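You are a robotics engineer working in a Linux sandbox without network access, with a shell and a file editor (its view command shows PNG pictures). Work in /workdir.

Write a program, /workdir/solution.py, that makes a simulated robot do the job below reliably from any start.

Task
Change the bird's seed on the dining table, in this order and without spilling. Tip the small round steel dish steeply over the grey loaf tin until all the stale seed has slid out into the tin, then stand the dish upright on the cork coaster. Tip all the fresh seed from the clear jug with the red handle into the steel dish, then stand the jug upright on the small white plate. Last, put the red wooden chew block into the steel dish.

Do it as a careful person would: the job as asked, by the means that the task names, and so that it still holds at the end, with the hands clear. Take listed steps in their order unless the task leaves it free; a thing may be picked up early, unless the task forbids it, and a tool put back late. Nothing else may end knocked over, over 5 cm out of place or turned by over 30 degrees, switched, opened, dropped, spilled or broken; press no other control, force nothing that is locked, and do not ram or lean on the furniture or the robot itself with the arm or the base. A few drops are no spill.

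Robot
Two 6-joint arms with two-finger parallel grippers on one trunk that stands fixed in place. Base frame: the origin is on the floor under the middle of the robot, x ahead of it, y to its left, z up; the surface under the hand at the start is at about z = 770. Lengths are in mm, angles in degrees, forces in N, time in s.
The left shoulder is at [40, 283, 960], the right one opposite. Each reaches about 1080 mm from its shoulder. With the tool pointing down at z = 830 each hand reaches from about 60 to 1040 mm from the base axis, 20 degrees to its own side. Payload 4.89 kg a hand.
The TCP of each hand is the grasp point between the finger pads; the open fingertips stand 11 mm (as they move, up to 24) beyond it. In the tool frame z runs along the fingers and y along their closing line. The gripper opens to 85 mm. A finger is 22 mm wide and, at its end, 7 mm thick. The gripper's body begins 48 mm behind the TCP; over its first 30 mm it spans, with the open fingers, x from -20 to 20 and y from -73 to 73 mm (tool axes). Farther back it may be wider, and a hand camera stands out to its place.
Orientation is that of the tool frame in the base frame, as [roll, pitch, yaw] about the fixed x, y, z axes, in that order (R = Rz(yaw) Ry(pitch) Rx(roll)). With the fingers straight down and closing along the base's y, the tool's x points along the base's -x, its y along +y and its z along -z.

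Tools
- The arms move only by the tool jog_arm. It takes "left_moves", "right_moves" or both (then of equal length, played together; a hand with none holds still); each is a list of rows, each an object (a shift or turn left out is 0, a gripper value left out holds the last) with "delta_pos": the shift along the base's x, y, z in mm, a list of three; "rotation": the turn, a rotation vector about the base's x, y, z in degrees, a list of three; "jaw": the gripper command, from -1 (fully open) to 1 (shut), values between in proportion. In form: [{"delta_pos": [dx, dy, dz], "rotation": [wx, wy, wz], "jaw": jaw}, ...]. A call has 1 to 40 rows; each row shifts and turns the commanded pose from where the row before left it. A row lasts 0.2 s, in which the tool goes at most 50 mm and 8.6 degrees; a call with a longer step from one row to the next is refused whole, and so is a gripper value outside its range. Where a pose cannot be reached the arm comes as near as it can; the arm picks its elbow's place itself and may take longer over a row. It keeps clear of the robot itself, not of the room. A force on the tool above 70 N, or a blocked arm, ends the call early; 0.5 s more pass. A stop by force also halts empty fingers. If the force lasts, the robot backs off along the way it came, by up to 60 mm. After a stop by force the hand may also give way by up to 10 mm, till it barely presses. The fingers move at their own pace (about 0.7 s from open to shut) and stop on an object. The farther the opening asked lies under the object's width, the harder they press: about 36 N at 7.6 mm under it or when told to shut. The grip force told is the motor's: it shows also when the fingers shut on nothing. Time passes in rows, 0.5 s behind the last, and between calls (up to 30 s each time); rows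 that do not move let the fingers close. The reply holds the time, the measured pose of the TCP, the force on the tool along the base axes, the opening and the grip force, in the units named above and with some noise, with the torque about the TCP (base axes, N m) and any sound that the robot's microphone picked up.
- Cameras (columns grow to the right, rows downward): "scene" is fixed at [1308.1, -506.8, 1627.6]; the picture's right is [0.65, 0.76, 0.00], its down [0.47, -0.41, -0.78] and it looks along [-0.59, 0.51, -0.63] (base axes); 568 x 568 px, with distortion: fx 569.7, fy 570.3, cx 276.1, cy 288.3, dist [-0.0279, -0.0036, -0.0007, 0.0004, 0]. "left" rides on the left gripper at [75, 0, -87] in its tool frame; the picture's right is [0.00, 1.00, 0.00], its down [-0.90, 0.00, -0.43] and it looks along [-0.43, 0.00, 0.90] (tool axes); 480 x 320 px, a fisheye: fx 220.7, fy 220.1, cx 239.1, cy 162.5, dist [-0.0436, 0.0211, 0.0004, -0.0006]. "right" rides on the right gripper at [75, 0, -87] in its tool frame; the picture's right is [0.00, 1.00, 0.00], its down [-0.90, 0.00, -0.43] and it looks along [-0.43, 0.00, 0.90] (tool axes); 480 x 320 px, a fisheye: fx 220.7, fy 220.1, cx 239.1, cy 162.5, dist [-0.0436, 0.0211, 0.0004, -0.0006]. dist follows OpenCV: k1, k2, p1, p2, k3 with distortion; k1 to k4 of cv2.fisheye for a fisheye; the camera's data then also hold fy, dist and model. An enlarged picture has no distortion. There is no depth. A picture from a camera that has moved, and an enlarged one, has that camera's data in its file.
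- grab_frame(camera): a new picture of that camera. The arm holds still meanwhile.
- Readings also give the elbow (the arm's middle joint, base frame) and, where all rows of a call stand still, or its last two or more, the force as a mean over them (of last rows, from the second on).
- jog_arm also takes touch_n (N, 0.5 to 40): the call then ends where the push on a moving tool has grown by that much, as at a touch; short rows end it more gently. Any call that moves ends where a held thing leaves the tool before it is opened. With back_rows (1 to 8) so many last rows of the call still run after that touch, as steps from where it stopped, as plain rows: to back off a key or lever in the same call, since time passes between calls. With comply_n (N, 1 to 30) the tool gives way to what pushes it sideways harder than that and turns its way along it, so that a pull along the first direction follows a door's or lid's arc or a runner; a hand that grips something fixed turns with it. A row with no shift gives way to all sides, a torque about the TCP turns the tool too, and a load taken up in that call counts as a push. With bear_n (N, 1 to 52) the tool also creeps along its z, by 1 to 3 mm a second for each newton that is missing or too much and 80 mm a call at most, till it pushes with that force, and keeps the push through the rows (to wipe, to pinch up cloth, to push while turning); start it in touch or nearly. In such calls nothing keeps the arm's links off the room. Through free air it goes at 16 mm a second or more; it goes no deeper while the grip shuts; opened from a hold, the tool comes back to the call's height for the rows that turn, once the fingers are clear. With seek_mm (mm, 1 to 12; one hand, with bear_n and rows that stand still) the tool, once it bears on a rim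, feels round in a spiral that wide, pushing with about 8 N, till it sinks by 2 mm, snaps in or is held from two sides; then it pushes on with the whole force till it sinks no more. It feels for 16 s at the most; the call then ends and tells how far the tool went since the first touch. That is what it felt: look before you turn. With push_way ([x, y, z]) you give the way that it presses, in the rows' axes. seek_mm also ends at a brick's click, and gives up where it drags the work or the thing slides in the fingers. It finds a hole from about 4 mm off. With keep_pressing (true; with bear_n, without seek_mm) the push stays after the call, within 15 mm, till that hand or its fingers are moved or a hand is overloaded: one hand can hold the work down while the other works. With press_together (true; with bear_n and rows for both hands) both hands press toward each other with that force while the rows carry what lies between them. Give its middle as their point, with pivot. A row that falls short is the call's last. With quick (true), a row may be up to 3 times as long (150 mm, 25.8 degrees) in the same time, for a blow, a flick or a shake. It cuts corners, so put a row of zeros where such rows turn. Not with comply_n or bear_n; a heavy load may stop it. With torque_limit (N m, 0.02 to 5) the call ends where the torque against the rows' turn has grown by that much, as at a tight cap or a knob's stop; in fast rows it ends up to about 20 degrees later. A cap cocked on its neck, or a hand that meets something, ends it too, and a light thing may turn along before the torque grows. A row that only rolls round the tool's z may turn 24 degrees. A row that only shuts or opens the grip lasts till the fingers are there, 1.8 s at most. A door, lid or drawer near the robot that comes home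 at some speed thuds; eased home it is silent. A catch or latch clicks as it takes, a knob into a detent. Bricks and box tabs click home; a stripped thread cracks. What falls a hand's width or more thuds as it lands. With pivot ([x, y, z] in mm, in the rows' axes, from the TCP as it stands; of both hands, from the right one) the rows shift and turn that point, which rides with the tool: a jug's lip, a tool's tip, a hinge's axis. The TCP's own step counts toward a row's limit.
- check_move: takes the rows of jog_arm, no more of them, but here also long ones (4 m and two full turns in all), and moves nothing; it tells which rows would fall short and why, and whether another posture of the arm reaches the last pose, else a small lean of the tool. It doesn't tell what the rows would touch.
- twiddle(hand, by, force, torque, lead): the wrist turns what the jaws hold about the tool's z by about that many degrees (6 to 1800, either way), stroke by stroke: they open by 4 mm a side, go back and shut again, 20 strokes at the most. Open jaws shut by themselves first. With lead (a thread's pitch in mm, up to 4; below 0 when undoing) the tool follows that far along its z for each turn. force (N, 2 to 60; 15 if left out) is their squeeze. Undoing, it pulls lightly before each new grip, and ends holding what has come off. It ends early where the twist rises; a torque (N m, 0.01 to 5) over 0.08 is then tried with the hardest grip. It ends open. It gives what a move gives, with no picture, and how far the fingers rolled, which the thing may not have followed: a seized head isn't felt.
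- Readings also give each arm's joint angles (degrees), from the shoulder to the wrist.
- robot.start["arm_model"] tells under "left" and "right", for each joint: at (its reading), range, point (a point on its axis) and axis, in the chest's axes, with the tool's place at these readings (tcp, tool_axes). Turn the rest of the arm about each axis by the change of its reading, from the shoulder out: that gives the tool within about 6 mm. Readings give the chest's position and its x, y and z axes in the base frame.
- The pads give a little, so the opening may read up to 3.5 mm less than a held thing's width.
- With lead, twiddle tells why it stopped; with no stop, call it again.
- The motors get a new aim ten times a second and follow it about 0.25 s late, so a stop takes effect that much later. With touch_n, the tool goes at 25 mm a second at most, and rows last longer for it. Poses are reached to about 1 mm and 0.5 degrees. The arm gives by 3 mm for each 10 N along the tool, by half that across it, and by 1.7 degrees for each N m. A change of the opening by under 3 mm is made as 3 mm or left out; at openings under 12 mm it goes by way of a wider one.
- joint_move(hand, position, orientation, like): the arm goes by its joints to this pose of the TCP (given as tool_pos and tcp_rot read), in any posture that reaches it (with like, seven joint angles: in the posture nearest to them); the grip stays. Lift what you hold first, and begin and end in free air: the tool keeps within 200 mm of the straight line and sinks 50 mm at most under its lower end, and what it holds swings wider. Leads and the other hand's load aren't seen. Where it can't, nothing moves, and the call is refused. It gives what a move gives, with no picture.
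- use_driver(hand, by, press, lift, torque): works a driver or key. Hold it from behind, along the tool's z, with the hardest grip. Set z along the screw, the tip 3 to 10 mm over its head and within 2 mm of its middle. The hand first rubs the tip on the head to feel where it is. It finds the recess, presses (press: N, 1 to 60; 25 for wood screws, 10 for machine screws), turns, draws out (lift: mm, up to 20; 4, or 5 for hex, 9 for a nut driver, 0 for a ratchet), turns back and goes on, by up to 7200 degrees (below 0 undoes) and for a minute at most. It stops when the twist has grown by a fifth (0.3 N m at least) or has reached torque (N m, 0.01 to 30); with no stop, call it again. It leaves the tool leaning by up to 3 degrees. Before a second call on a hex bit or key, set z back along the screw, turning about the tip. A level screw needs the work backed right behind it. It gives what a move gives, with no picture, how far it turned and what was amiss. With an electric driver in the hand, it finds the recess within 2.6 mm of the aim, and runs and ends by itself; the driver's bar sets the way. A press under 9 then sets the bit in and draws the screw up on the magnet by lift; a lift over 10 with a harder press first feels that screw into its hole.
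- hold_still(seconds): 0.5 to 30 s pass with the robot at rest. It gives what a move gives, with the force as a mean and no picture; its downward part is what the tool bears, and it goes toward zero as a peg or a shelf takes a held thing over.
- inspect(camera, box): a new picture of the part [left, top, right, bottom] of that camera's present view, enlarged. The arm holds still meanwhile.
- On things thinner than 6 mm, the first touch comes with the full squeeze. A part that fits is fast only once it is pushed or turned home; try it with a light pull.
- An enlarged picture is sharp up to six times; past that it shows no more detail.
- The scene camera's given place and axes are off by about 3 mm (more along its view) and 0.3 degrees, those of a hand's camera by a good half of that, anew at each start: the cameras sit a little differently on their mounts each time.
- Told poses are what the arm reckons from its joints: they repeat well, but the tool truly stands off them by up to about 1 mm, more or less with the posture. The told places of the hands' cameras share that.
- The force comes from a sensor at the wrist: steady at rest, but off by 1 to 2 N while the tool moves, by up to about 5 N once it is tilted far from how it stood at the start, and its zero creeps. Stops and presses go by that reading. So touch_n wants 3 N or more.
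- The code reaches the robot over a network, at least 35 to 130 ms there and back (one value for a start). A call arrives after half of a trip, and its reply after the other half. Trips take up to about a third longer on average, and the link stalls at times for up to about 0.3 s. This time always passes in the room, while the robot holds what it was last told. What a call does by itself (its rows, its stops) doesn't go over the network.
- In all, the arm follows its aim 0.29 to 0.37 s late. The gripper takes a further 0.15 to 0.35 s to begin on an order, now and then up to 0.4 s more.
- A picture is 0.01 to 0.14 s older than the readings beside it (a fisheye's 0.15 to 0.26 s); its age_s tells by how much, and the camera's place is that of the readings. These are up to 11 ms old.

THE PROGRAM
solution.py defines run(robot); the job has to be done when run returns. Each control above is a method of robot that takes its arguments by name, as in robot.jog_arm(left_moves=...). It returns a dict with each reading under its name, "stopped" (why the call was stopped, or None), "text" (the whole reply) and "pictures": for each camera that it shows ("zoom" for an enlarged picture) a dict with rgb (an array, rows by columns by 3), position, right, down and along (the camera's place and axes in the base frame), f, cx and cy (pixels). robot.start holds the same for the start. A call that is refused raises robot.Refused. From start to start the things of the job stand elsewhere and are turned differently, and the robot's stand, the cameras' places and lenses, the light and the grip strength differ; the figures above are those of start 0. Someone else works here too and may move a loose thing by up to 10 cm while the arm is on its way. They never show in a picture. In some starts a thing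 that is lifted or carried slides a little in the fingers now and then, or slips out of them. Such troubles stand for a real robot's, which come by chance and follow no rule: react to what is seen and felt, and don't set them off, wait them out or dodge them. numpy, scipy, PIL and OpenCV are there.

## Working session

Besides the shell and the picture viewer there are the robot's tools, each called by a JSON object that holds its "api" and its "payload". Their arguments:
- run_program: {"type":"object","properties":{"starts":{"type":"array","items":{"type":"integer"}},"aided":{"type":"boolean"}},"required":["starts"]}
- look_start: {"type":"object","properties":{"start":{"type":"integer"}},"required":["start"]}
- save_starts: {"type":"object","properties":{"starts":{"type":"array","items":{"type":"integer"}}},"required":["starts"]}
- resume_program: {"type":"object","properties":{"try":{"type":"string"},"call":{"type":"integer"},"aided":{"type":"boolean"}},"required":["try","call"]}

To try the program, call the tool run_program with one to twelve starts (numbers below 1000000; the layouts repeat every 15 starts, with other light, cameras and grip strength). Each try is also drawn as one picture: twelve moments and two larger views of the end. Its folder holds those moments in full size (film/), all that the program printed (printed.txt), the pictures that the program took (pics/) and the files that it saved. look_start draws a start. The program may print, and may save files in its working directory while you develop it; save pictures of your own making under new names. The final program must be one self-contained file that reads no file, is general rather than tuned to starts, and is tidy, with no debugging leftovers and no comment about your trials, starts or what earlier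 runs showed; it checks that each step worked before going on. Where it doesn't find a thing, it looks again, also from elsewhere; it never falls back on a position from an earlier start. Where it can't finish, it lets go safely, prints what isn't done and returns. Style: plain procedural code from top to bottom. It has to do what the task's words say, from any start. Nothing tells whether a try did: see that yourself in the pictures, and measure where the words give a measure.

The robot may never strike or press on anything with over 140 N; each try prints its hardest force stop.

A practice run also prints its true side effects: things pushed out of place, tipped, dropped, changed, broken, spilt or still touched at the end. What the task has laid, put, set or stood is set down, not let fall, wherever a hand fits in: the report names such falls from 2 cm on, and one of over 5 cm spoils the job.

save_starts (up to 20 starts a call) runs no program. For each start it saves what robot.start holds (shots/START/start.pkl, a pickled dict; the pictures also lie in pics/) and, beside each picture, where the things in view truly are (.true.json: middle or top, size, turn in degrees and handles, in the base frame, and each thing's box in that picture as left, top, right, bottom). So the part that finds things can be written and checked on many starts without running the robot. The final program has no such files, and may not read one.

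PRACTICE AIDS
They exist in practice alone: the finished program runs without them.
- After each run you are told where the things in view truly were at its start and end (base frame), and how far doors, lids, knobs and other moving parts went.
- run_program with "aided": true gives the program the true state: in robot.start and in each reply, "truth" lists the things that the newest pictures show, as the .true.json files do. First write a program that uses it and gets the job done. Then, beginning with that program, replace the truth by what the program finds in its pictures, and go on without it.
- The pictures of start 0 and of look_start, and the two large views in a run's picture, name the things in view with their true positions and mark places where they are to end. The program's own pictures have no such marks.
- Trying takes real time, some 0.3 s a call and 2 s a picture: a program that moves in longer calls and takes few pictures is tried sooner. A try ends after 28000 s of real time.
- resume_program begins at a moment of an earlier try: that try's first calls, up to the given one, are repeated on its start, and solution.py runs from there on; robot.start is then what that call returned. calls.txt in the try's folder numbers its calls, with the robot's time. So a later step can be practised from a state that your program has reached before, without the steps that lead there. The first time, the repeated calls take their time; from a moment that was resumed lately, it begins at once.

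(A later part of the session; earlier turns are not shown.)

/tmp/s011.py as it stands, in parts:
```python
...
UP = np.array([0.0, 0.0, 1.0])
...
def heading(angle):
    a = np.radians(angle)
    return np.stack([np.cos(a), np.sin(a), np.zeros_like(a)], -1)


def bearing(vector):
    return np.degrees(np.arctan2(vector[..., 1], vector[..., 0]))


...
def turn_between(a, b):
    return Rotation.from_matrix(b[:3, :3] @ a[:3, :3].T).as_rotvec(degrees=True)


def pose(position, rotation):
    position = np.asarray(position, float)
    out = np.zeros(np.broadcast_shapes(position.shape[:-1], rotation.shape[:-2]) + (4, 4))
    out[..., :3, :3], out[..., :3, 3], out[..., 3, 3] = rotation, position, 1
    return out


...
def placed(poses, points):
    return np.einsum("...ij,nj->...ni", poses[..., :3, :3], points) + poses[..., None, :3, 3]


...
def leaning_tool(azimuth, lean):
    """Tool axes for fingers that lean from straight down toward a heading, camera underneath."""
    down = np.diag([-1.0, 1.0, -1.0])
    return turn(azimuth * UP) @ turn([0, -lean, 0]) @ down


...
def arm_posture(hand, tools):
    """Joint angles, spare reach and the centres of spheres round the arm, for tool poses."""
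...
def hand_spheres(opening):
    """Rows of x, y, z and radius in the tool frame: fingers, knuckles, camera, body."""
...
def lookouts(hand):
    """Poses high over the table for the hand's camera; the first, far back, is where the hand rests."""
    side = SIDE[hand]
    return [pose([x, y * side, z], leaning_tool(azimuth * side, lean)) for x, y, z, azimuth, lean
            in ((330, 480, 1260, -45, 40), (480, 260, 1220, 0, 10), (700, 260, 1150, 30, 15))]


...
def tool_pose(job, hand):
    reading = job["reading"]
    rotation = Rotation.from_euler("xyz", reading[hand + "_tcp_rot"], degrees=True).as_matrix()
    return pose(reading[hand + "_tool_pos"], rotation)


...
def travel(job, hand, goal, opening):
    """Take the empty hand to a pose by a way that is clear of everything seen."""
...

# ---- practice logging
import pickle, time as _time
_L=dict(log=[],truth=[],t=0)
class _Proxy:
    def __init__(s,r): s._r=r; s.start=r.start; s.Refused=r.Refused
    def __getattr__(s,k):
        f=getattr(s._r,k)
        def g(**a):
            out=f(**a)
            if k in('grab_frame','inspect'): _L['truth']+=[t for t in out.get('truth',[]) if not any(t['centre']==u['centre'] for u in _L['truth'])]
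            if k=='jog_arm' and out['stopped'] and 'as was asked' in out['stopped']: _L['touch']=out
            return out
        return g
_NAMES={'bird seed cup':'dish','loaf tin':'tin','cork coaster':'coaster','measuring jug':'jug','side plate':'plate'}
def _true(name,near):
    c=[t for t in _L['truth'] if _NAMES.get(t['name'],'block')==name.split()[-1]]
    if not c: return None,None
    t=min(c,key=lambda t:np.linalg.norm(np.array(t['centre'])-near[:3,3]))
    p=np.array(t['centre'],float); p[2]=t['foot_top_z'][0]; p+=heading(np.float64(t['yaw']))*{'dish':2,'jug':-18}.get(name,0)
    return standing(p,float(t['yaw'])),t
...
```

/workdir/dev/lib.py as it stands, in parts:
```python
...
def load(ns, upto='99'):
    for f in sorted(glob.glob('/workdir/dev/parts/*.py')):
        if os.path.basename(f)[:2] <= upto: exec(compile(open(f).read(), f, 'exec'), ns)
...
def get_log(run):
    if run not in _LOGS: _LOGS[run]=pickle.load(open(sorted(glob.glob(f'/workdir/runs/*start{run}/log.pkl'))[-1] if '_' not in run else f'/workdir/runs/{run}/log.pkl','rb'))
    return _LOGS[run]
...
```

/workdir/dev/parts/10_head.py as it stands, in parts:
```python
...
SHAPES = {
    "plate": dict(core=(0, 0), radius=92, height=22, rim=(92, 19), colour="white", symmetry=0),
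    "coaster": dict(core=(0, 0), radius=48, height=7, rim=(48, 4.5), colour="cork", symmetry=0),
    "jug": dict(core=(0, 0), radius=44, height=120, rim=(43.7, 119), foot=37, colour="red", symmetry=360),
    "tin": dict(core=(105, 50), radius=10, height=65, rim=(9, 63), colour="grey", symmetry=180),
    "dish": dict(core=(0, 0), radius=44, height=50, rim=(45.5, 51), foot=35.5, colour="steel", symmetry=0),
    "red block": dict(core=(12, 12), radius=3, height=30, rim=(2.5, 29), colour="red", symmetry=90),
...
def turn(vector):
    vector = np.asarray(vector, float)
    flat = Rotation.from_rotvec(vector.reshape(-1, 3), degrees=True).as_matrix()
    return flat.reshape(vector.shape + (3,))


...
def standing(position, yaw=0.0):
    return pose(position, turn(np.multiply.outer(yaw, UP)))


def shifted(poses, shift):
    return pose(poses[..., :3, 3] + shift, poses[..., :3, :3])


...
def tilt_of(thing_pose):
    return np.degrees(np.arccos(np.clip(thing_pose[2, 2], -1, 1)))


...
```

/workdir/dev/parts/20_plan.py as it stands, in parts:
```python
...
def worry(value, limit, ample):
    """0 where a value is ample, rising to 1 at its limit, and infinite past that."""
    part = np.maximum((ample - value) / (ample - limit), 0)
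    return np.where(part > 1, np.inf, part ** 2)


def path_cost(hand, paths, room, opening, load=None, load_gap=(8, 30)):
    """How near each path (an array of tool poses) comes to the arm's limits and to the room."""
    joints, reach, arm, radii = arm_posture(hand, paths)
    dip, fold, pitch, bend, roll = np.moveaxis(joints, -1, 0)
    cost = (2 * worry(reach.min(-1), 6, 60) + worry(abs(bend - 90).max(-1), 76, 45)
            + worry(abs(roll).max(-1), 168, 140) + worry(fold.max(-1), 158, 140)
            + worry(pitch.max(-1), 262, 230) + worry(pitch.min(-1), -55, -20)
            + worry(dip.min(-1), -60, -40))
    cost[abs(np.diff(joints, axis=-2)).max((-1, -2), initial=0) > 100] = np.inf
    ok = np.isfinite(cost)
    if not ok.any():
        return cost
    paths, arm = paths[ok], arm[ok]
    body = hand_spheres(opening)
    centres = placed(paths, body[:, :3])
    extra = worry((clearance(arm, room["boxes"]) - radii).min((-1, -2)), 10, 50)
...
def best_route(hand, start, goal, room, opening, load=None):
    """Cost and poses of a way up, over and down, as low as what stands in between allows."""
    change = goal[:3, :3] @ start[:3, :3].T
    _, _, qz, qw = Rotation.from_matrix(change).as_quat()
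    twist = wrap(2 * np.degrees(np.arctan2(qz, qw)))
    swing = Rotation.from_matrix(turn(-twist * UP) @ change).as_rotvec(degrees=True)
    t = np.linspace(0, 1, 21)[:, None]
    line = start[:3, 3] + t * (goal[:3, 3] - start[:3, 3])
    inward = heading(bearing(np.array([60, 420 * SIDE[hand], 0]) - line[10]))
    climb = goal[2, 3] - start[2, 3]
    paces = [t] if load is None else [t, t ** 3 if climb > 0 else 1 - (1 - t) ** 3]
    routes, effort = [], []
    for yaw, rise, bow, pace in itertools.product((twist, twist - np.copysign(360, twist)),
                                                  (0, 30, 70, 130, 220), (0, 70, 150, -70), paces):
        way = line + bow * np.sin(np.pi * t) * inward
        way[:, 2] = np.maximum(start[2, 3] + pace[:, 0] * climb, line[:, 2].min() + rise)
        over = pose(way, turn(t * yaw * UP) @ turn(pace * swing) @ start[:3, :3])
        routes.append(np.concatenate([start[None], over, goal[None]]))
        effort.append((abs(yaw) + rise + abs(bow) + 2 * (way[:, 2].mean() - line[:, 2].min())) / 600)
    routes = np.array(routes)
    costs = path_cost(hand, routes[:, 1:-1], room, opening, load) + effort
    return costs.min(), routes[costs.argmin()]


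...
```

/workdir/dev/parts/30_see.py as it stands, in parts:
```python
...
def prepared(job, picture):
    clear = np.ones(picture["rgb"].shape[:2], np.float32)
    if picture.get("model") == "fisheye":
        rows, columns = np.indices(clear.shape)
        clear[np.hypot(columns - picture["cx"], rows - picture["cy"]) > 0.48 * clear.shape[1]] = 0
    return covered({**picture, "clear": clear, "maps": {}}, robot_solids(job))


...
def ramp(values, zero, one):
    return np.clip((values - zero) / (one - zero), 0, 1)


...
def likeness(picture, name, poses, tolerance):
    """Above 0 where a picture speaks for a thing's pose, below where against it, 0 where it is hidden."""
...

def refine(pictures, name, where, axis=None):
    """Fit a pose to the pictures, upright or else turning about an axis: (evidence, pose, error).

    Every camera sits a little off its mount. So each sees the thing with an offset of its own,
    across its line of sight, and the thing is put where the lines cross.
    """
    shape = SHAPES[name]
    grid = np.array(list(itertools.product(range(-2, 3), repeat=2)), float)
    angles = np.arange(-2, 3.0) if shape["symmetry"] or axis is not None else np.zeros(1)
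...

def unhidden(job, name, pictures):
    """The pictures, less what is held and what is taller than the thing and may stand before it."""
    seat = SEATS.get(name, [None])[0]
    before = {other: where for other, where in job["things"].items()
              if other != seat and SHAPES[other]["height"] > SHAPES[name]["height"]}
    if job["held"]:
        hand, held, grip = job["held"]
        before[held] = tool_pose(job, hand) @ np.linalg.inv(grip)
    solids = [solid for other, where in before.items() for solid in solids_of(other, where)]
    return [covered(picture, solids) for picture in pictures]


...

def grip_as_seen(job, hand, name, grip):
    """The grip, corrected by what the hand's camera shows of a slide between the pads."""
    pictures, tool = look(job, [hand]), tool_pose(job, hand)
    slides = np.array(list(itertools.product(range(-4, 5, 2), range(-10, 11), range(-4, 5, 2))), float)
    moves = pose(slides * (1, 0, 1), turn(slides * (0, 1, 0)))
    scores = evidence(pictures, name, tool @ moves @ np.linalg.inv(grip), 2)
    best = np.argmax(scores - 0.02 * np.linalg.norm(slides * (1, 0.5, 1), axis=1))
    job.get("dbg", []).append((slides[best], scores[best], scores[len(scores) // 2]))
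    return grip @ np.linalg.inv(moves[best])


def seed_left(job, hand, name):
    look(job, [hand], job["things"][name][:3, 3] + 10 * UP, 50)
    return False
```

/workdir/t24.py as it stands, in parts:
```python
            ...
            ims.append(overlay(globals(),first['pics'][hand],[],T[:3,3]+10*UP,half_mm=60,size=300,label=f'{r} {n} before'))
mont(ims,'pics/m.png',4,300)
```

{"api": "run_program", "payload": {"starts": [51], "aided": true}}

```text
start 51: the program ran to its end; ended at 15 s after 10 calls; force stops 0; side effects: none; picture: runs/012_start51/film.png
truly, at the start (base frame, mm): bird seed cup middle [653.0, 105.0, 795.0], turned -24.0 degrees; loaf tin middle [875.0, 376.0, 802.0], turned 164.0 degrees; cork coaster middle [866.0, 73.0, 773.0], turned -28.0 degrees; measuring jug middle [630.0, -156.0, 830.0], turned -180.0 degrees; side plate middle [396.0, -61.0, 781.0], turned -134.0 degrees; wooden chew block middle [600.0, -23.0, 785.0], turned 42.0 degrees; wooden chew block middle [721.0, 226.0, 785.0], turned -135.0 degrees
truly, at the end (base frame, mm): bird seed cup middle [653.0, 105.0, 795.0], turned -24.0 degrees; loaf tin middle [875.0, 376.0, 802.0], turned 164.0 degrees; cork coaster middle [866.0, 73.0, 773.0], turned -28.0 degrees; measuring jug middle [630.0, -156.0, 830.0], turned -180.0 degrees; side plate middle [396.0, -61.0, 781.0], turned -134.0 degrees; wooden chew block middle [600.0, -23.0, 785.0], turned 42.0 degrees
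chest position: [0.2, -0.0, 959.8]
chest axes: [[1.0, 0.0, 0.0], [0.0, 1.0, 0.0], [0.0, 
7 [180. 180. 178. 176. 175. 174. 174. 175. 176. 177. 180. 182. 186. 189.
 194. 198. 203. 209. 215. 221. 227. 233. 233.]
left hand would fall short: row 2, 3, 4, 5, 6, 7 (row 2: the arm would meet the robot's body; short by 27.0 mm and 1.0 degrees; another posture of the arm reaches the last pose)
None time_s: 13.8
left_tool_pos: [375.6, 282.0, 1248.9]
left_tcp_rot: [-180.0, 46.7, 142.0]
left_wrist_force: [1.3, 0.2, -1.4]
left_wrist_torque: [-0.08, 0.01, -0.12]
left_grip_width: 85.3
left_grip_force: 0.0
left_joint angles: [-38.9, -51.5, 0.0, 116.3, 78.3, 44.9, -71.2]
left_elbow: [-195.0, 206.1, 1224.0]
left hand out of reach, approached as far as the arm can: row 2 (row 2: the arm would meet the robot's body; short by 27.0 mm and 1.0 degrees)
right_tool_pos: [330.0, -479.7, 1260.0]
right_tcp_rot: [180.0, 40.0, -135.1]
right_wrist_force: [1.9, 0.3, 2.4]
right_wrist_torque: [-0.19, 0.31, 0.06]
right_grip_width: 85.3
right_grip_force: 0.1
right_joint angles: [-81.8, -35.3, 0.0, 97.4, 35.5, 59.0, -134.3]
right_elbow: [31.5, -176.0, 1307.1]
left joints allow a turn about the tool's z of: [100.0, -240.0]
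chest position: [0.2, -0.0, 959.8]
chest axes: [[1.0, 0.0, 0.0], [0.0, 1.0, 0.0], [0.0, 
7 [179. 179. 177. 175. 174. 174. 174. 175. 176. 178. 180. 183. 186. 190.
 194. 199. 204. 209. 215. 221. 227. 233. 233.]
left hand would fall short: row 1, 2, 3, 4, 5, 6, 7 (row 1: the arm would meet the robot's body; short by 16.0 mm and 1.0 degrees; another posture of the arm reaches the last pose)
None time_s: 14.9
left_tool_pos: [375.2, 282.9, 1249.0]
left_tcp_rot: [-180.0, 46.7, 142.0]
left_wrist_force: [1.3, 0.2, -1.5]
left_wrist_torque: [-0.09, -0.01, -0.13]
left_grip_width: 85.3
left_grip_force: 0.1
left_joint angles: [-39.3, -51.6, 0.0, 116.2, 77.6, 44.8, -71.9]
left_elbow: [-193.1, 203.0, 1224.2]
left hand out of reach, approached as far as the arm can: row 1 (row 1: the arm would meet the robot's body; short by 16.0 mm and 1.0 degrees)
right_tool_pos: [330.1, -479.8, 1260.0]
right_tcp_rot: [180.0, 40.0, -135.1]
right_wrist_force: [2.1, 0.3, 2.2]
right_wrist_torque: [-0.18, 0.31, 0.08]
right_grip_width: 85.3
right_grip_force: 0.1
right_joint angles: [-81.8, -35.3, 0.0, 97.4, 35.5, 59.0, -134.3]
right_elbow: [31.5, -176.0, 1307.1]
left joints allow a turn about the tool's z of: [100.0, -240.0]
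chest position: [0.2, -0.0, 959.8]
chest axes: [[1.0, 0.0, 0.0], [0.0, 1.0, 0.0], [0.0,
```

```bash
cd /workdir && export OMP_NUM_THREADS=1 OPENBLAS_NUM_THREADS=1 && python3 - <<'E'
src=open('/tmp/s011.py').read()
src=src[:src.index('# ---- practice logging')]
src+='''
import pickle
def run(robot):
    job=dict(robot=robot,reading=robot.start,things={})
    travel(job,'right',lookouts('right')[0],85)
    rng=np.random.default_rng(0); out=[]
    here=tool_pose(job,'left')
    while len(out)<220:
        a=rng.uniform(-110,110); wrist=np.array([60,420,0])+rng.uniform(145,420)*heading(np.float64(a))+rng.uniform(1000,1550)*UP
        R=leaning_tool(a+rng.uniform(-60,60),rng.uniform(0,60)); T=pose(wrist+242*R[:,2],R)
        j,reach,arm,_=arm_posture('left',T)
        if j[0]>5 or j[1]>155 or abs(j[3]-90)>65 or abs(j[4])>150 or T[2,3]<900: continue
        w=turn_between(here,T)
        try: text=robot.check_move(left_moves=[dict(delta_pos=(T[:3,3]-here[:3,3]).tolist(),rotation=w.tolist())])['text']
        except robot.Refused as r: text='REF '+str(r)
        out.append((T,text))
    pickle.dump(out,open('probe.pkl','wb'))
'''
open('solution.py','w').write(src)
E
```

```text
(no output)
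```

{"api": "run_program", "payload": {"starts": [51], "aided": true}}

```text
start 51: the program ran to its end; ended at 28 s after 221 calls; force stops 0; side effects: none; picture: runs/013_start51/film.png
truly, at the start (base frame, mm): bird seed cup middle [653.0, 105.0, 795.0], turned -24.0 degrees; loaf tin middle [875.0, 376.0, 802.0], turned 164.0 degrees; cork coaster middle [866.0, 73.0, 773.0], turned -28.0 degrees; measuring jug middle [630.0, -156.0, 830.0], turned -180.0 degrees; side plate middle [396.0, -61.0, 781.0], turned -134.0 degrees; wooden chew block middle [600.0, -23.0, 785.0], turned 42.0 degrees; wooden chew block middle [721.0, 226.0, 785.0], turned -135.0 degrees
truly, at the end (base frame, mm): bird seed cup middle [653.0, 105.0, 795.0], turned -24.0 degrees; loaf tin middle [875.0, 376.0, 802.0], turned 164.0 degrees; cork coaster middle [866.0, 73.0, 773.0], turned -28.0 degrees; measuring jug middle [630.0, -156.0, 830.0], turned -180.0 degrees; side plate middle [396.0, -61.0, 781.0], turned -134.0 degrees; wooden chew block middle [600.0, -23.0, 785.0], turned 42.0 degrees; wooden chew block middle [721.0, 226.0, 785.0], turned -135.0 degrees
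```

```bash
cd /workdir && export OMP_NUM_THREADS=1 OPENBLAS_NUM_THREADS=1 && cat > t25.py <<'E'
import sys; sys.path.insert(0,'dev')
from lib import *
load(globals(),'99')
import re, collections
out=pickle.load(open('runs/013_start51/probe.pkl','rb'))
print(collections.Counter(re.sub(r'[\d.]+','#',t)[:110] for T,t in out).most_common(8))
im=np.full((800,800,3),255,np.uint8)
def px(p): return (int(400-(p[1]-300)*0.8),int(400-p[0]*0.8))
cv2.circle(im,px((60,420)),6,(0,0,0),-1); cv2.circle(im,px((0,0)),6,(255,0,0),-1)
for T,t in out:
    j,reach,arm,_=arm_posture('left',T); el=arm[0]; ahead=-(el-(60,420,0))*(1,1,0); ahead/=np.linalg.norm(ahead); ahead*=1 if j[0]<0 else -1
    up=el-137*np.cross(UP,ahead)
    bad='body' in t; other='short' in t and not bad
    cv2.circle(im,px(up),4,(0,0,255) if bad else (0,160,255) if other else (0,160,0),-1)
    if bad: print(up.round(),el.round(),j.round(),t[38:120])
cv2.imwrite('pics/m.png',im)
E
python3 t25.py | head -40
```

```text
[('every row is in reach', 197), ("left hand would fall short: row # (row #: the arm would meet the robot's body; short by # mm and # degrees; no", 12), ("left hand would fall short: row # (row #: the arm would meet the robot's body; short by # mm and # degrees; an", 7), ("left hand would fall short: row # (row #: the arm can't take that pose from this posture; short by # mm and # ", 2), ('left hand would fall short: row # (row #: the arm would meet the other arm; short by # mm and # degrees; no cl', 2)]
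[ 372.  379. 1277.] [ 297.  264. 1277.] [-42. 104. 112.  91.   0.]  1: the arm would meet the robot's body; short by 316.0 mm and 53.0 degrees; anoth
[ 142.   39. 1178.] [   7.   59. 1178.] [-59. 120.  96.  85.  -7.]  1: the arm would meet the robot's body; short by 35.0 mm and 6.0 degrees; another
[ 185.  482. 1384.] [  75.  400. 1384.] [ -3. 129. 179. 121.  21.]  1: the arm would meet the robot's body; short by 499.0 mm and 81.0 degrees; anoth
[ -92.  564. 1354.] [  44.  577. 1354.] [-22. 115. 129.  87.  -5.]  1: the arm would meet the robot's body; short by 71.0 mm and 9.0 degrees; no clea
[-222.  582. 1266.] [-110.  661. 1266.] [-44. 137. 140.  47. -33.]  1: the arm would meet the robot's body; short by 9.0 mm and 1.0 degrees; no clear
[-102.  475. 1372.] [  28.  518. 1372.] [-14.  82.  69.  89. -49.]  1: the arm would meet the robot's body; short by 26.0 mm and 5.0 degrees; no clea
[ -88.  557. 1359.] [  49.  567. 1359.] [-20. 118. 139.  87.  -3.]  1: the arm would meet the robot's body; short by 82.0 mm and 10.0 degrees; no cle
[  61.   52. 1213.] [ -66.  102. 1213.] [ -54.  119.   62.   80. -109.]  1: the arm would meet the robot's body; short by 5.0 mm and 0.0 degrees; another 
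[ -70.  368. 1384.] [  65.  392. 1384.] [  4. 145. 196.  79. -10.]  1: the arm would meet the robot's body; short by 60.0 mm and 7.0 degrees; no clea
[ -91.  575. 1351.] [  46.  587. 1351.] [-23. 112. 131.  57. -32.]  1: the arm would meet the robot's body; short by 162.0 mm and 25.0 degrees; no cl
[ -54.   32. 1150.] [-165.  113. 1150.] [-63. 141.  85.  59. -76.]  1: the arm would meet the robot's body; short by 30.0 mm and 4.0 degrees; no clea
[-207.   90. 1099.] [-280.  206. 1099.] [-71. 137.  69.  85. -54.]  1: the arm would meet the robot's body; short by 14.0 mm and 1.0 degrees; no clea
[ 420.  226. 1138.] [ 319.  134. 1138.] [-65. 144.  77.  67. -94.]  1: the arm would meet the robot's body; short by 168.0 mm and 13.0 degrees; anoth
[ -83.  507. 1374.] [  53.  516. 1374.] [-13. 126. 146.  74. -24.]  1: the arm would meet the robot's body; short by 136.0 mm and 19.0 degrees; no cl
[-181.  622. 1277.] [ -56.  678. 1277.] [-42. 111. 108.  46. -41.]  1: the arm would meet the robot's body; short by 16.0 mm and 3.0 degrees; no clea
[  58.   45. 1203.] [ -69.   96. 1203.] [-55. 152. 125.  89.  -3.]  1: the arm would meet the robot's body; short by 12.0 mm and 2.0 degrees; no clea
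[  74.   37. 1190.] [ -55.   81. 1190.] [-57. 135. 108.  80. -17.]  1: the arm would meet the robot's body; short by 21.0 mm and 3.0 degrees; no clea
[ 294.  373. 1337.] [ 195.  278. 1337.] [-27. 144. 157.  77. -15.]  1: the arm would meet the robot's body; short by 395.0 mm and 54.0 degrees; anoth
[ 426.  452. 1214.] [ 386.  321. 1214.] [-53. 129. 130.  86.  -3.]  1: the arm would meet the robot's body; short by 357.0 mm and 65.0 degrees; anoth
```

View /workdir/pics/m.png

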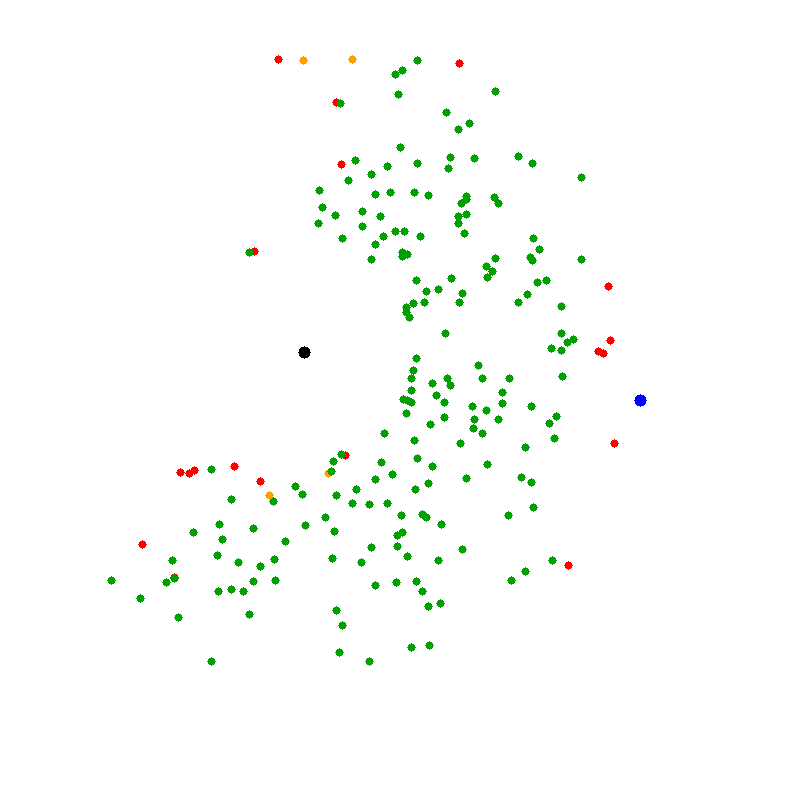

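```bash
cd /workdir && export OMP_NUM_THREADS=1 OPENBLAS_NUM_THREADS=1 && cat > t25.py <<'E'
import sys; sys.path.insert(0,'dev')
from lib import *
load(globals(),'99')
import re
out=pickle.load(open('runs/013_start51/probe.pkl','rb'))
rows=[]
for T,t in out:
    j,reach,arm,radii=arm_posture('left',T); el=arm[0]; ahead=-(el-(60,420,0))*(1,1,0); ahead/=np.linalg.norm(ahead); ahead*=1 if j[0]<0 else -1
    up=el-137*np.cross(UP,ahead); body=hand_spheres(85)
    P=np.vstack([up,arm,placed(T,body[:,:3])]); R=np.concatenate([[60],radii,body[:,3]])
    m=re.search(r'body; short by ([\d.]+)',t); s=float(m.group(1)) if m else 0
    if bearing(ahead)>90 and s: continue
    rows.append((P,R,s,j))
def gap(P,R,x0,z0): return (np.hypot(np.hypot(P[:,0]-x0,P[:,1]),np.maximum(P[:,2]-z0,0))-R)
best=[]
for x0 in range(-120,61,20):
    for z0 in range(900,1500,40):
        g=np.array([gap(P,R,x0,z0).min() for P,R,s,j in rows]); bad=np.array([r[2]>0 for r in rows])
        for r in range(40,260,10): best.append((int(((g<r)!=bad).sum()),x0,z0,r))
print(sorted(best)[:12],sum(r[2]>0 for r in rows))
_,x0,z0,r=sorted(best)[0]
for P,R,s,j in sorted(rows,key=lambda r:gap(r[0],r[1],x0,z0).min())[:32]:
    g=gap(P,R,x0,z0); print(round(g.min()),g.argmin(),P[g.argmin()].round(),s,j.round())
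E
python3 t25.py | head -40
```

```text
[(2, -80, 1300, 40), (2, -80, 1340, 40), (2, -80, 1380, 40), (2, -80, 1420, 40), (2, -80, 1460, 40), (3, -80, 1260, 40), (3, -80, 1300, 50), (3, -80, 1340, 50), (3, -80, 1380, 50), (3, -80, 1420, 50), (3, -80, 1460, 50), (3, -60, 1300, 40)] 14
-38 29 [ -81.   -4. 1170.] 136.0 [-13. 126. 146.  74. -24.]
-18 0 [ -54.   32. 1150.] 30.0 [-63. 141.  85.  59. -76.]
-10 29 [ -49.   11. 1277.] 82.0 [-20. 118. 139.  87.  -3.]
-6 22 [ -92.   -6. 1260.] 71.0 [-22. 115. 129.  87.  -5.]
-3 22 [ -80.  -17. 1009.] 60.0 [  4. 145. 196.  79. -10.]
12 25 [ -92.  -23. 1318.] 162.0 [-23. 112. 131.  57. -32.]
19 12 [ -58.   12. 1195.] 9.0 [-44. 137. 140.  47. -33.]
20 1 [ -55.   81. 1190.] 21.0 [-57. 135. 108.  80. -17.]
32 1 [ -69.   96. 1203.] 12.0 [-55. 152. 125.  89.  -3.]
38 18 [ -71.   25. 1335.] 16.0 [-42. 111. 108.  46. -41.]
38 1 [ -66.  102. 1213.] 5.0 [ -54.  119.   62.   80. -109.]
40 1 [   7.   59. 1178.] 35.0 [-59. 120.  96.  85.  -7.]
49 28 [ -52.   78. 1009.] 0 [-18. 143. 140.  88.  -9.]
52 16 [-46.  47. 961.] 0 [-32. 145. 113.  59. -89.]
52 0 [ -48.  107. 1260.] 0 [-45. 112.  74.  56. -78.]
53 21 [ -13.  -25. 1036.] 0 [ -5. 141. 169.  47. -47.]
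57 12 [ -63.   61. 1174.] 0 [-44. 127. 105.  53. -56.]
60 0 [ -21.  104. 1265.] 0 [-44. 129.  99.  71. -52.]
61 12 [ -48.   58. 1117.] 0 [-53. 142. 118.  48. -50.]
61 21 [ -21.  -45. 1332.] 0 [-17. 102. 114.  45. -52.]
64 0 [ -30.  113. 1272.] 0 [-43. 136.  95.  89. -22.]
70 20 [1.000e+00 3.000e+01 1.012e+03] 0 [-28. 151. 160.  75. -19.]
71 1 [ -52.  133. 1253.] 0 [-46. 138. 135.  85.  -6.]
77 22 [  17.   -9. 1013.] 0 [ -0. 150. 199.  88.  -2.]
77 0 [-103.  136. 1263.] 0 [-44. 112.  83.  93.  11.]
80 1 [  39.   82. 1217.] 0 [ -53.  108.   29.   52. -129.]
81 1 [ -54.  143. 1262.] 0 [-45. 108. 109.  70. -18.]
81 20 [  -4.   61. 1302.] 26.0 [-14.  82.  69.  89. -49.]
83 1 [ -15.  133. 1264.] 0 [-44. 118. 128.  72. -13.]
84 0 [ -60.  143. 1289.] 0 [-39. 105. 123.  94.   2.]
84 0 [-135.  134. 1242.] 0 [-48.  94.  44.  74. -96.]
86 0 [  29.   96. 1266.] 0 [-44. 119. 126.  54. -26.]
```

```bash
cd /workdir && export OMP_NUM_THREADS=1 OPENBLAS_NUM_THREADS=1 && python3 - <<'E'
import re
p='dev/parts/30_see.py'; s=open(p).read()
a=s.index('def refine('); b=s.index('def unhidden(')
s=s[:a]+'''def offset_likeness(picture, name, poses, offset, step):
    """Every camera sits a little off its mount, so the poses are tried at offsets across its view.

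    Returns the scores (offsets by poses), the offsets, and how firmly this camera tells a place.
    """
    sight = poses[len(poses) // 2, :3, 3] + SHAPES[name]["height"] / 2 * UP - picture["position"]
    across = np.linalg.svd(sight[None])[2][1:]
    error = 1.3 + 0.0042 * np.linalg.norm(sight)
    offsets = (across @ offset + step * np.array(list(itertools.product(range(-2, 3), repeat=2)))) @ across
    scores = likeness(picture, name, shifted(poses, offsets[:, None]).reshape(-1, 4, 4), max(step, 2))
    unlikely = 0.01 * (offsets ** 2).sum(1, keepdims=True) / (error ** 2 + step ** 2)
    return scores.reshape(len(offsets), -1) - unlikely, offsets, across.T @ across / error ** 2


def refine(pictures, name, where):
    """Put an upright thing where the cameras' lines of sight to it cross: (evidence, pose, error)."""
    shape = SHAPES[name]
    angles = np.arange(-2, 3.0) if shape["symmetry"] else np.zeros(1)
    angles *= np.degrees(1 / (1.3 * shape["radius"] + 1.5 * shape["core"][0]))
    seen_at = np.zeros((len(pictures), 3))
    for step in (6, 4, 2, 1):
        poses = where @ standing([0, 0, 0], step * angles)
        views = [offset_likeness(picture, name, poses, offset, step) for picture, offset in zip(pictures, seen_at)]
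        totals = sum(scores.max(0) for scores, _, _ in views) - 0.001 * step * abs(angles)
        best = totals.argmax()
        seen_at = np.array([offsets[scores[:, best].argmax()] for scores, offsets, _ in views])
        weights = np.array([ramp(scores[:, best].max(), 0, 0.3) * weight for scores, _, weight in views])
        firmness = weights.sum(0) + np.diag([0.005, 0.005, 100])
        shift = np.linalg.solve(firmness, np.einsum("nij,nj->i", weights, seen_at))
        where, seen_at = shifted(poses[best], shift), seen_at - shift
    return totals.max(), where, np.linalg.eigvalsh(firmness)[0] ** -0.5


'''+s[b:]
a=s.index('def grip_as_seen('); b=s.index('def seed_left(')
s=s[:a]+'''def grip_as_seen(job, pictures):
    """The grip, turned about the fingers' closing line if the pictures show the thing to have slid."""
    hand, name, grip = job["held"]
    angles = np.arange(-30, 31, 1.5)
    grips = grip @ pose([0, 0, 0], turn(np.outer(angles, (0, 1, 0))))
    poses = tool_pose(job, hand) @ np.linalg.inv(grips)
    totals = sum(offset_likeness(picture, name, poses, np.zeros(3), 2.5)[0].max(0) for picture in pictures)
    job.get("dbg", []).append((angles, totals))
    return grips[np.argmax(totals - 0.01 * abs(angles))]


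'''+s[b:]
open(p,'w').write(s)
p='dev/parts/20_plan.py'; s=open(p).read()
s=s.replace("worry(dip.min(-1), -60, -40))","worry(dip.min(-1), -46, -34))")
s=s.replace("(0, 30, 70, 130, 220), (0, 70, 150, -70), paces)","(0, 30, 70, 130, 220), (0, 70, -70, 150, -150), paces)")
open(p,'w').write(s)
p='dev/parts/10_head.py'; s=open(p).read()
s=s.replace('rim=(43.7, 119), foot=37,','rim=(43.3, 119), foot=37.5,').replace('rim=(45.5, 51), foot=35.5,','rim=(45.5, 51), foot=36,')
open(p,'w').write(s)
E
cat > t22.py <<'E'
import sys; sys.path.insert(0,'dev')
from lib import *; from mont import mont
load(globals(),'40')
np.set_printoptions(precision=1,suppress=True,linewidth=200)
NM={'dish':'bird seed cup','jug':'measuring jug'}
for r in sys.argv[1].split(','):
  for i,e in enumerate(get_log(r)):
    if e['tag']=='locate' and e['held'] and e['held'][1] in NM:
        hand,n,G=e['held']; job=dict(reading=e['reading'],held=e['held'],dbg=[]); pics=[prepared(job,p) for p in e['pics'].values()]; tool=tool_pose(job,hand)
        t=[t for t in e['truth'] if t['name']==NM[n]][0]
        t0=time.time(); grip_as_seen(job,pics); dt=time.time()-t0; ang,tot=job['dbg'][-1]
        V=tool@np.linalg.inv(G@pose([0,0,0],turn(np.outer(ang,(0,1,0)))))
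        c=placed(V,np.array([[21 if n=='jug' else 0,0,SHAPES[n]['height']/2]]))[:,0]; d=np.linalg.norm(c-t['centre'],axis=1); b=tot.argmax()
        print(r,i,n,len(pics),'tilt',t['tilt'],f'| zero: tilt {tilt_of(V[20]):.0f} off {d[20]:.0f} sc {tot[20]:.2f} | best {ang[b]} tilt {tilt_of(V[b]):.0f} off {d[b]:.0f} sc {tot[b]:.2f} | far {tot[abs(ang-ang[b])>9].max():.2f} | true~{ang[d.argmin()]} {dt:.1f}s')
E
python3 t22.py 44,47,51; python3 t20.py 44,47,51
```

```text
44 6 dish 3 tilt 48 | zero: tilt 50 off 7 sc 0.58 | best 4.5 tilt 48 off 6 sc 0.60 | far 0.43 | true~9.0 0.1s
44 11 dish 3 tilt 0 | zero: tilt 0 off 2 sc 0.88 | best 0.0 tilt 0 off 2 sc 0.88 | far 0.38 | true~3.0 0.1s
44 27 jug 3 tilt 75 | zero: tilt 73 off 3 sc 0.95 | best 3.0 tilt 71 off 7 sc 1.00 | far 0.49 | true~-3.0 0.1s
44 32 jug 3 tilt 4 | zero: tilt 3 off 2 sc 0.74 | best -1.5 tilt 1 off 3 sc 0.75 | far 0.46 | true~0.0 0.1s
47 7 dish 3 tilt 51 | zero: tilt 49 off 2 sc 0.57 | best -4.5 tilt 53 off 1 sc 0.66 | far 0.53 | true~-3.0 0.1s
47 12 dish 3 tilt 2 | zero: tilt 0 off 1 sc 0.63 | best -1.5 tilt 1 off 1 sc 0.66 | far 0.22 | true~0.0 0.1s
47 28 jug 3 tilt 75 | zero: tilt 75 off 3 sc 0.58 | best 1.5 tilt 74 off 5 sc 0.77 | far 0.32 | true~-1.5 0.1s
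47 33 jug 3 tilt 1 | zero: tilt 0 off 4 sc 0.97 | best 1.5 tilt 2 off 5 sc 0.99 | far 0.67 | true~-3.0 0.1s
51 10 dish 3 tilt 52 | zero: tilt 49 off 3 sc 0.63 | best 0.0 tilt 49 off 3 sc 0.63 | far 0.26 | true~3.0 0.1s
51 15 dish 3 tilt 3 | zero: tilt 0 off 4 sc 0.47 | best 0.0 tilt 0 off 4 sc 0.47 | far 0.22 | true~1.5 0.1s
51 24 jug 3 tilt 77 | zero: tilt 74 off 4 sc 0.59 | best 0.0 tilt 74 off 4 sc 0.59 | far 0.47 | true~-3.0 0.1s
51 29 jug 3 tilt 3 | zero: tilt 0 off 5 sc 0.50 | best -4.5 tilt 4 off 3 sc 0.61 | far 0.09 | true~-3.0 0.1s
python3.13: can't open file '/workdir/t20.py': [Errno 2] No such file or directory
```

View /workdir/pics/m.png

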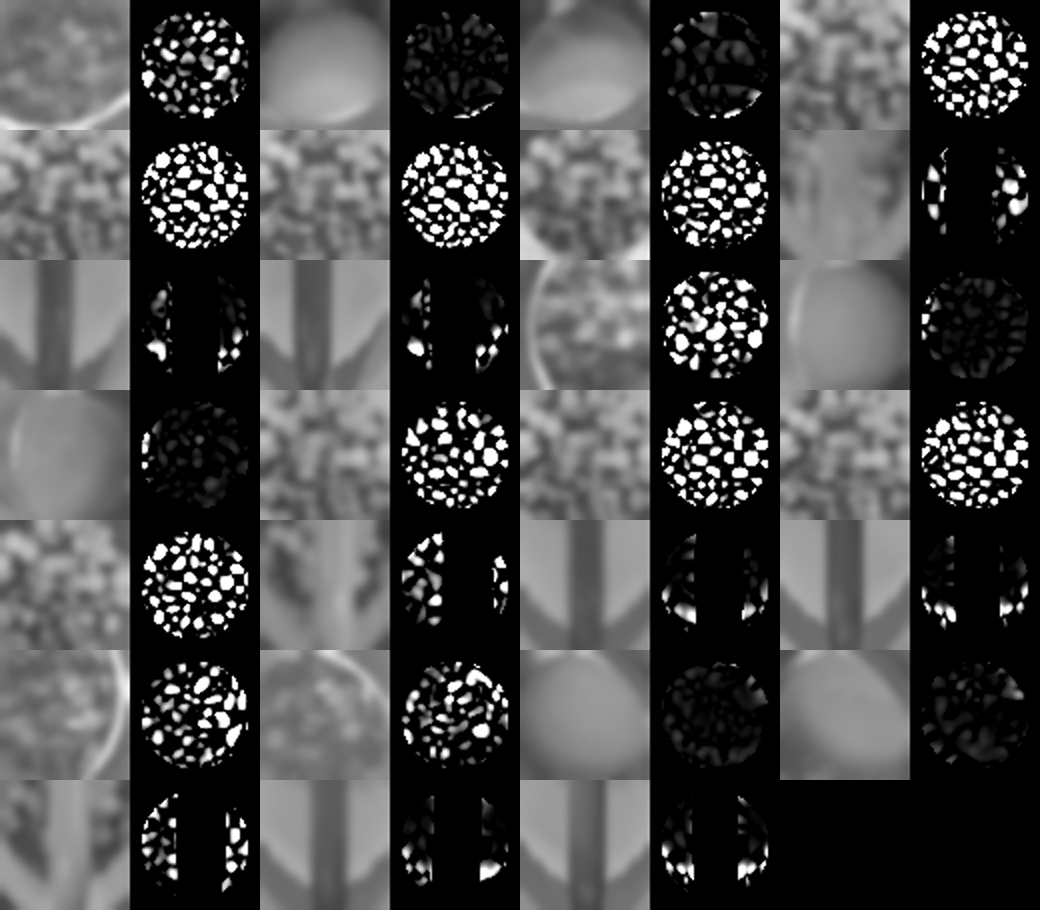

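```bash
cd /workdir && export OMP_NUM_THREADS=1 OPENBLAS_NUM_THREADS=1 && sed -i 's/m=(np.hypot(x,y)<27).*/m=(np.hypot(x,y)<22)/; s/(b\[m\]>0.02).sum()/(b[m]>0.03).sum()/' t26.py 2>/dev/null || sed -i 's/m=(np.hypot(x,y)<27).*/m=(np.hypot(x,y)<22)/; s/(b\[m\]>0.02).sum()/(b[m]>0.03).sum()/' dev/t26.py; ls *.py dev/*.py | tr '\n' ' '; python3 $(ls t26.py dev/t26.py 2>/dev/null | head -1) 44,47,51 | awk '{print $1,$2,$3,$5,$NF}' | tr '\n' ';'; python3 dev/t20.py 44,47,51
```

```text
dev/aided.py dev/base.py dev/exp1.py dev/exp2.py dev/exphead.py dev/fake.py dev/lib.py dev/logger.py dev/mont.py dev/show.py dev/t1.py dev/t10.py dev/t11.py dev/t12.py dev/t13.py dev/t14.py dev/t15.py dev/t16.py dev/t17.py dev/t18.py dev/t19.py dev/t2.py dev/t20.py dev/t21.py dev/t22.py dev/t23.py dev/t3.py dev/t4.py dev/t5.py dev/t6.py dev/t7.py dev/t8.py dev/t9.py solution.py t22.py t24.py t25.py t26.py 44 1 dish still_there 375;44 12 dish set_down 0;44 13 dish set_down 0;44 15 jug still_there 595;44 16 jug still_there 621;44 17 jug still_there 641;44 20 jug set_down 586;44 22 jug still_there 176;44 33 jug set_down 138;44 34 jug set_down 132;47 2 dish still_there 564;47 13 dish set_down 3;47 14 dish set_down 0;47 16 jug still_there 546;47 17 jug still_there 591;47 18 jug still_there 613;47 21 jug set_down 542;47 23 jug still_there 239;47 34 jug set_down 118;47 35 jug set_down 134;51 1 dish still_there 449;51 5 dish still_there 357;51 16 dish set_down 0;51 17 dish set_down 0;51 19 jug still_there 218;51 30 jug set_down 100;51 31 jug set_down 119;44 0 tin survey sc alt err sig yaw kept [0.97 0.6  1.29 4.79 0.34 1.29]
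44 14 tin survey sc alt err sig yaw kept [0.74 0.47 2.82 5.02 0.28 2.24]
44 21 tin survey sc alt err sig yaw kept [0.76 0.54 1.93 4.82 0.34 2.24]
44 35 tin survey sc alt err sig yaw kept [0.72 0.49 5.56 4.97 0.34 2.24]
47 17 jug locate sc alt err sig yaw kept [1.18 0.   9.42 2.16 3.96 2.24]
47 84 jug survey sc alt err sig yaw kept [0.31 0.32 8.43 9.14 2.   1.2 ]
51 32 coaster survey sc alt err sig yaw kept [ 0.21 -0.19  1.23  7.3   0.    3.64]
51 39 jug survey sc alt err sig yaw kept [0.29 0.06 2.51 5.92 0.52 3.44]
51 41 jug survey sc alt err sig yaw kept [0.2  0.07 5.55 8.36 0.52 3.44]
locate coaster 3 score [1.13 1.21 1.51] alt [-0.14 -0.13] err [2.22 3.81 4.21] sig 2.5 yaw [0. 0.] kept [2.22 4.21]
locate dish 21 score [0.54 0.64 1.06] alt [-0.01  0.01] err [1.35 3.6  5.03] sig 3.1 yaw [0. 0.] kept [ 1.42 11.31]
locate jug 20 score [0.6  0.85 1.29] alt [0.49 0.63] err [2.71 5.1  9.42] sig 2.4 yaw [1.56 4.01] kept [2.45 6.02]
locate plate 3 score [1.39 1.42 1.52] alt [0. 0.] err [2.29 3.09 3.29] sig 2.7 yaw [0. 0.] kept [3.29 3.35]
locate red block 15 score [1.26 1.29 1.63] alt [0.01 0.04] err [2.53 3.78 4.01] sig 2.3 yaw [1.04 2.7 ] kept [2.06 4.72]
locate tin 3 score [1.01 1.02 1.06] alt [0.42 0.46] err [2.32 2.37 2.38] sig 2.7 yaw [0.16 0.34] kept [2.32 2.38]
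survey blue block 17 score [0.49 0.5  1.04] alt [0.14 0.14] err [1.56 6.44 6.48] sig 4.6 yaw [1.59 5.45] kept [0.6  6.48]
survey coaster 23 score [0.21 0.38 0.59] alt [0.03 0.04] err [2.08 6.67 7.58] sig 4.2 yaw [0. 0.] kept [3.64 3.64]
survey dish 23 score [0.35 0.43 0.63] alt [0.04 0.15] err [3.63 4.66 5.88] sig 4.6 yaw [0. 0.] kept [ 3.11 12.48]
survey jug 23 score [0.2  0.32 0.73] alt [0.56 0.65] err [2.99 7.   8.43] sig 4.3 yaw [0.8  3.68] kept [3.44 5.96]
survey plate 23 score [0.51 1.66 1.89] alt [0.   0.04] err [3.52 3.91 5.09] sig 3.7 yaw [0. 0.] kept [3.54 4.92]
survey red block 23 score [0.52 0.72 1.62] alt [0.09 0.15] err [3.61 4.71 6.29] sig 3.5 yaw [2.43 6.54] kept [2.92 6.29]
survey tin 23 score [0.57 0.62 0.77] alt [0.49 0.6 ] err [3.69 6.25 6.84] sig 5.0 yaw [0.3  0.64] kept [ 2.24 11.54]
51 s
```

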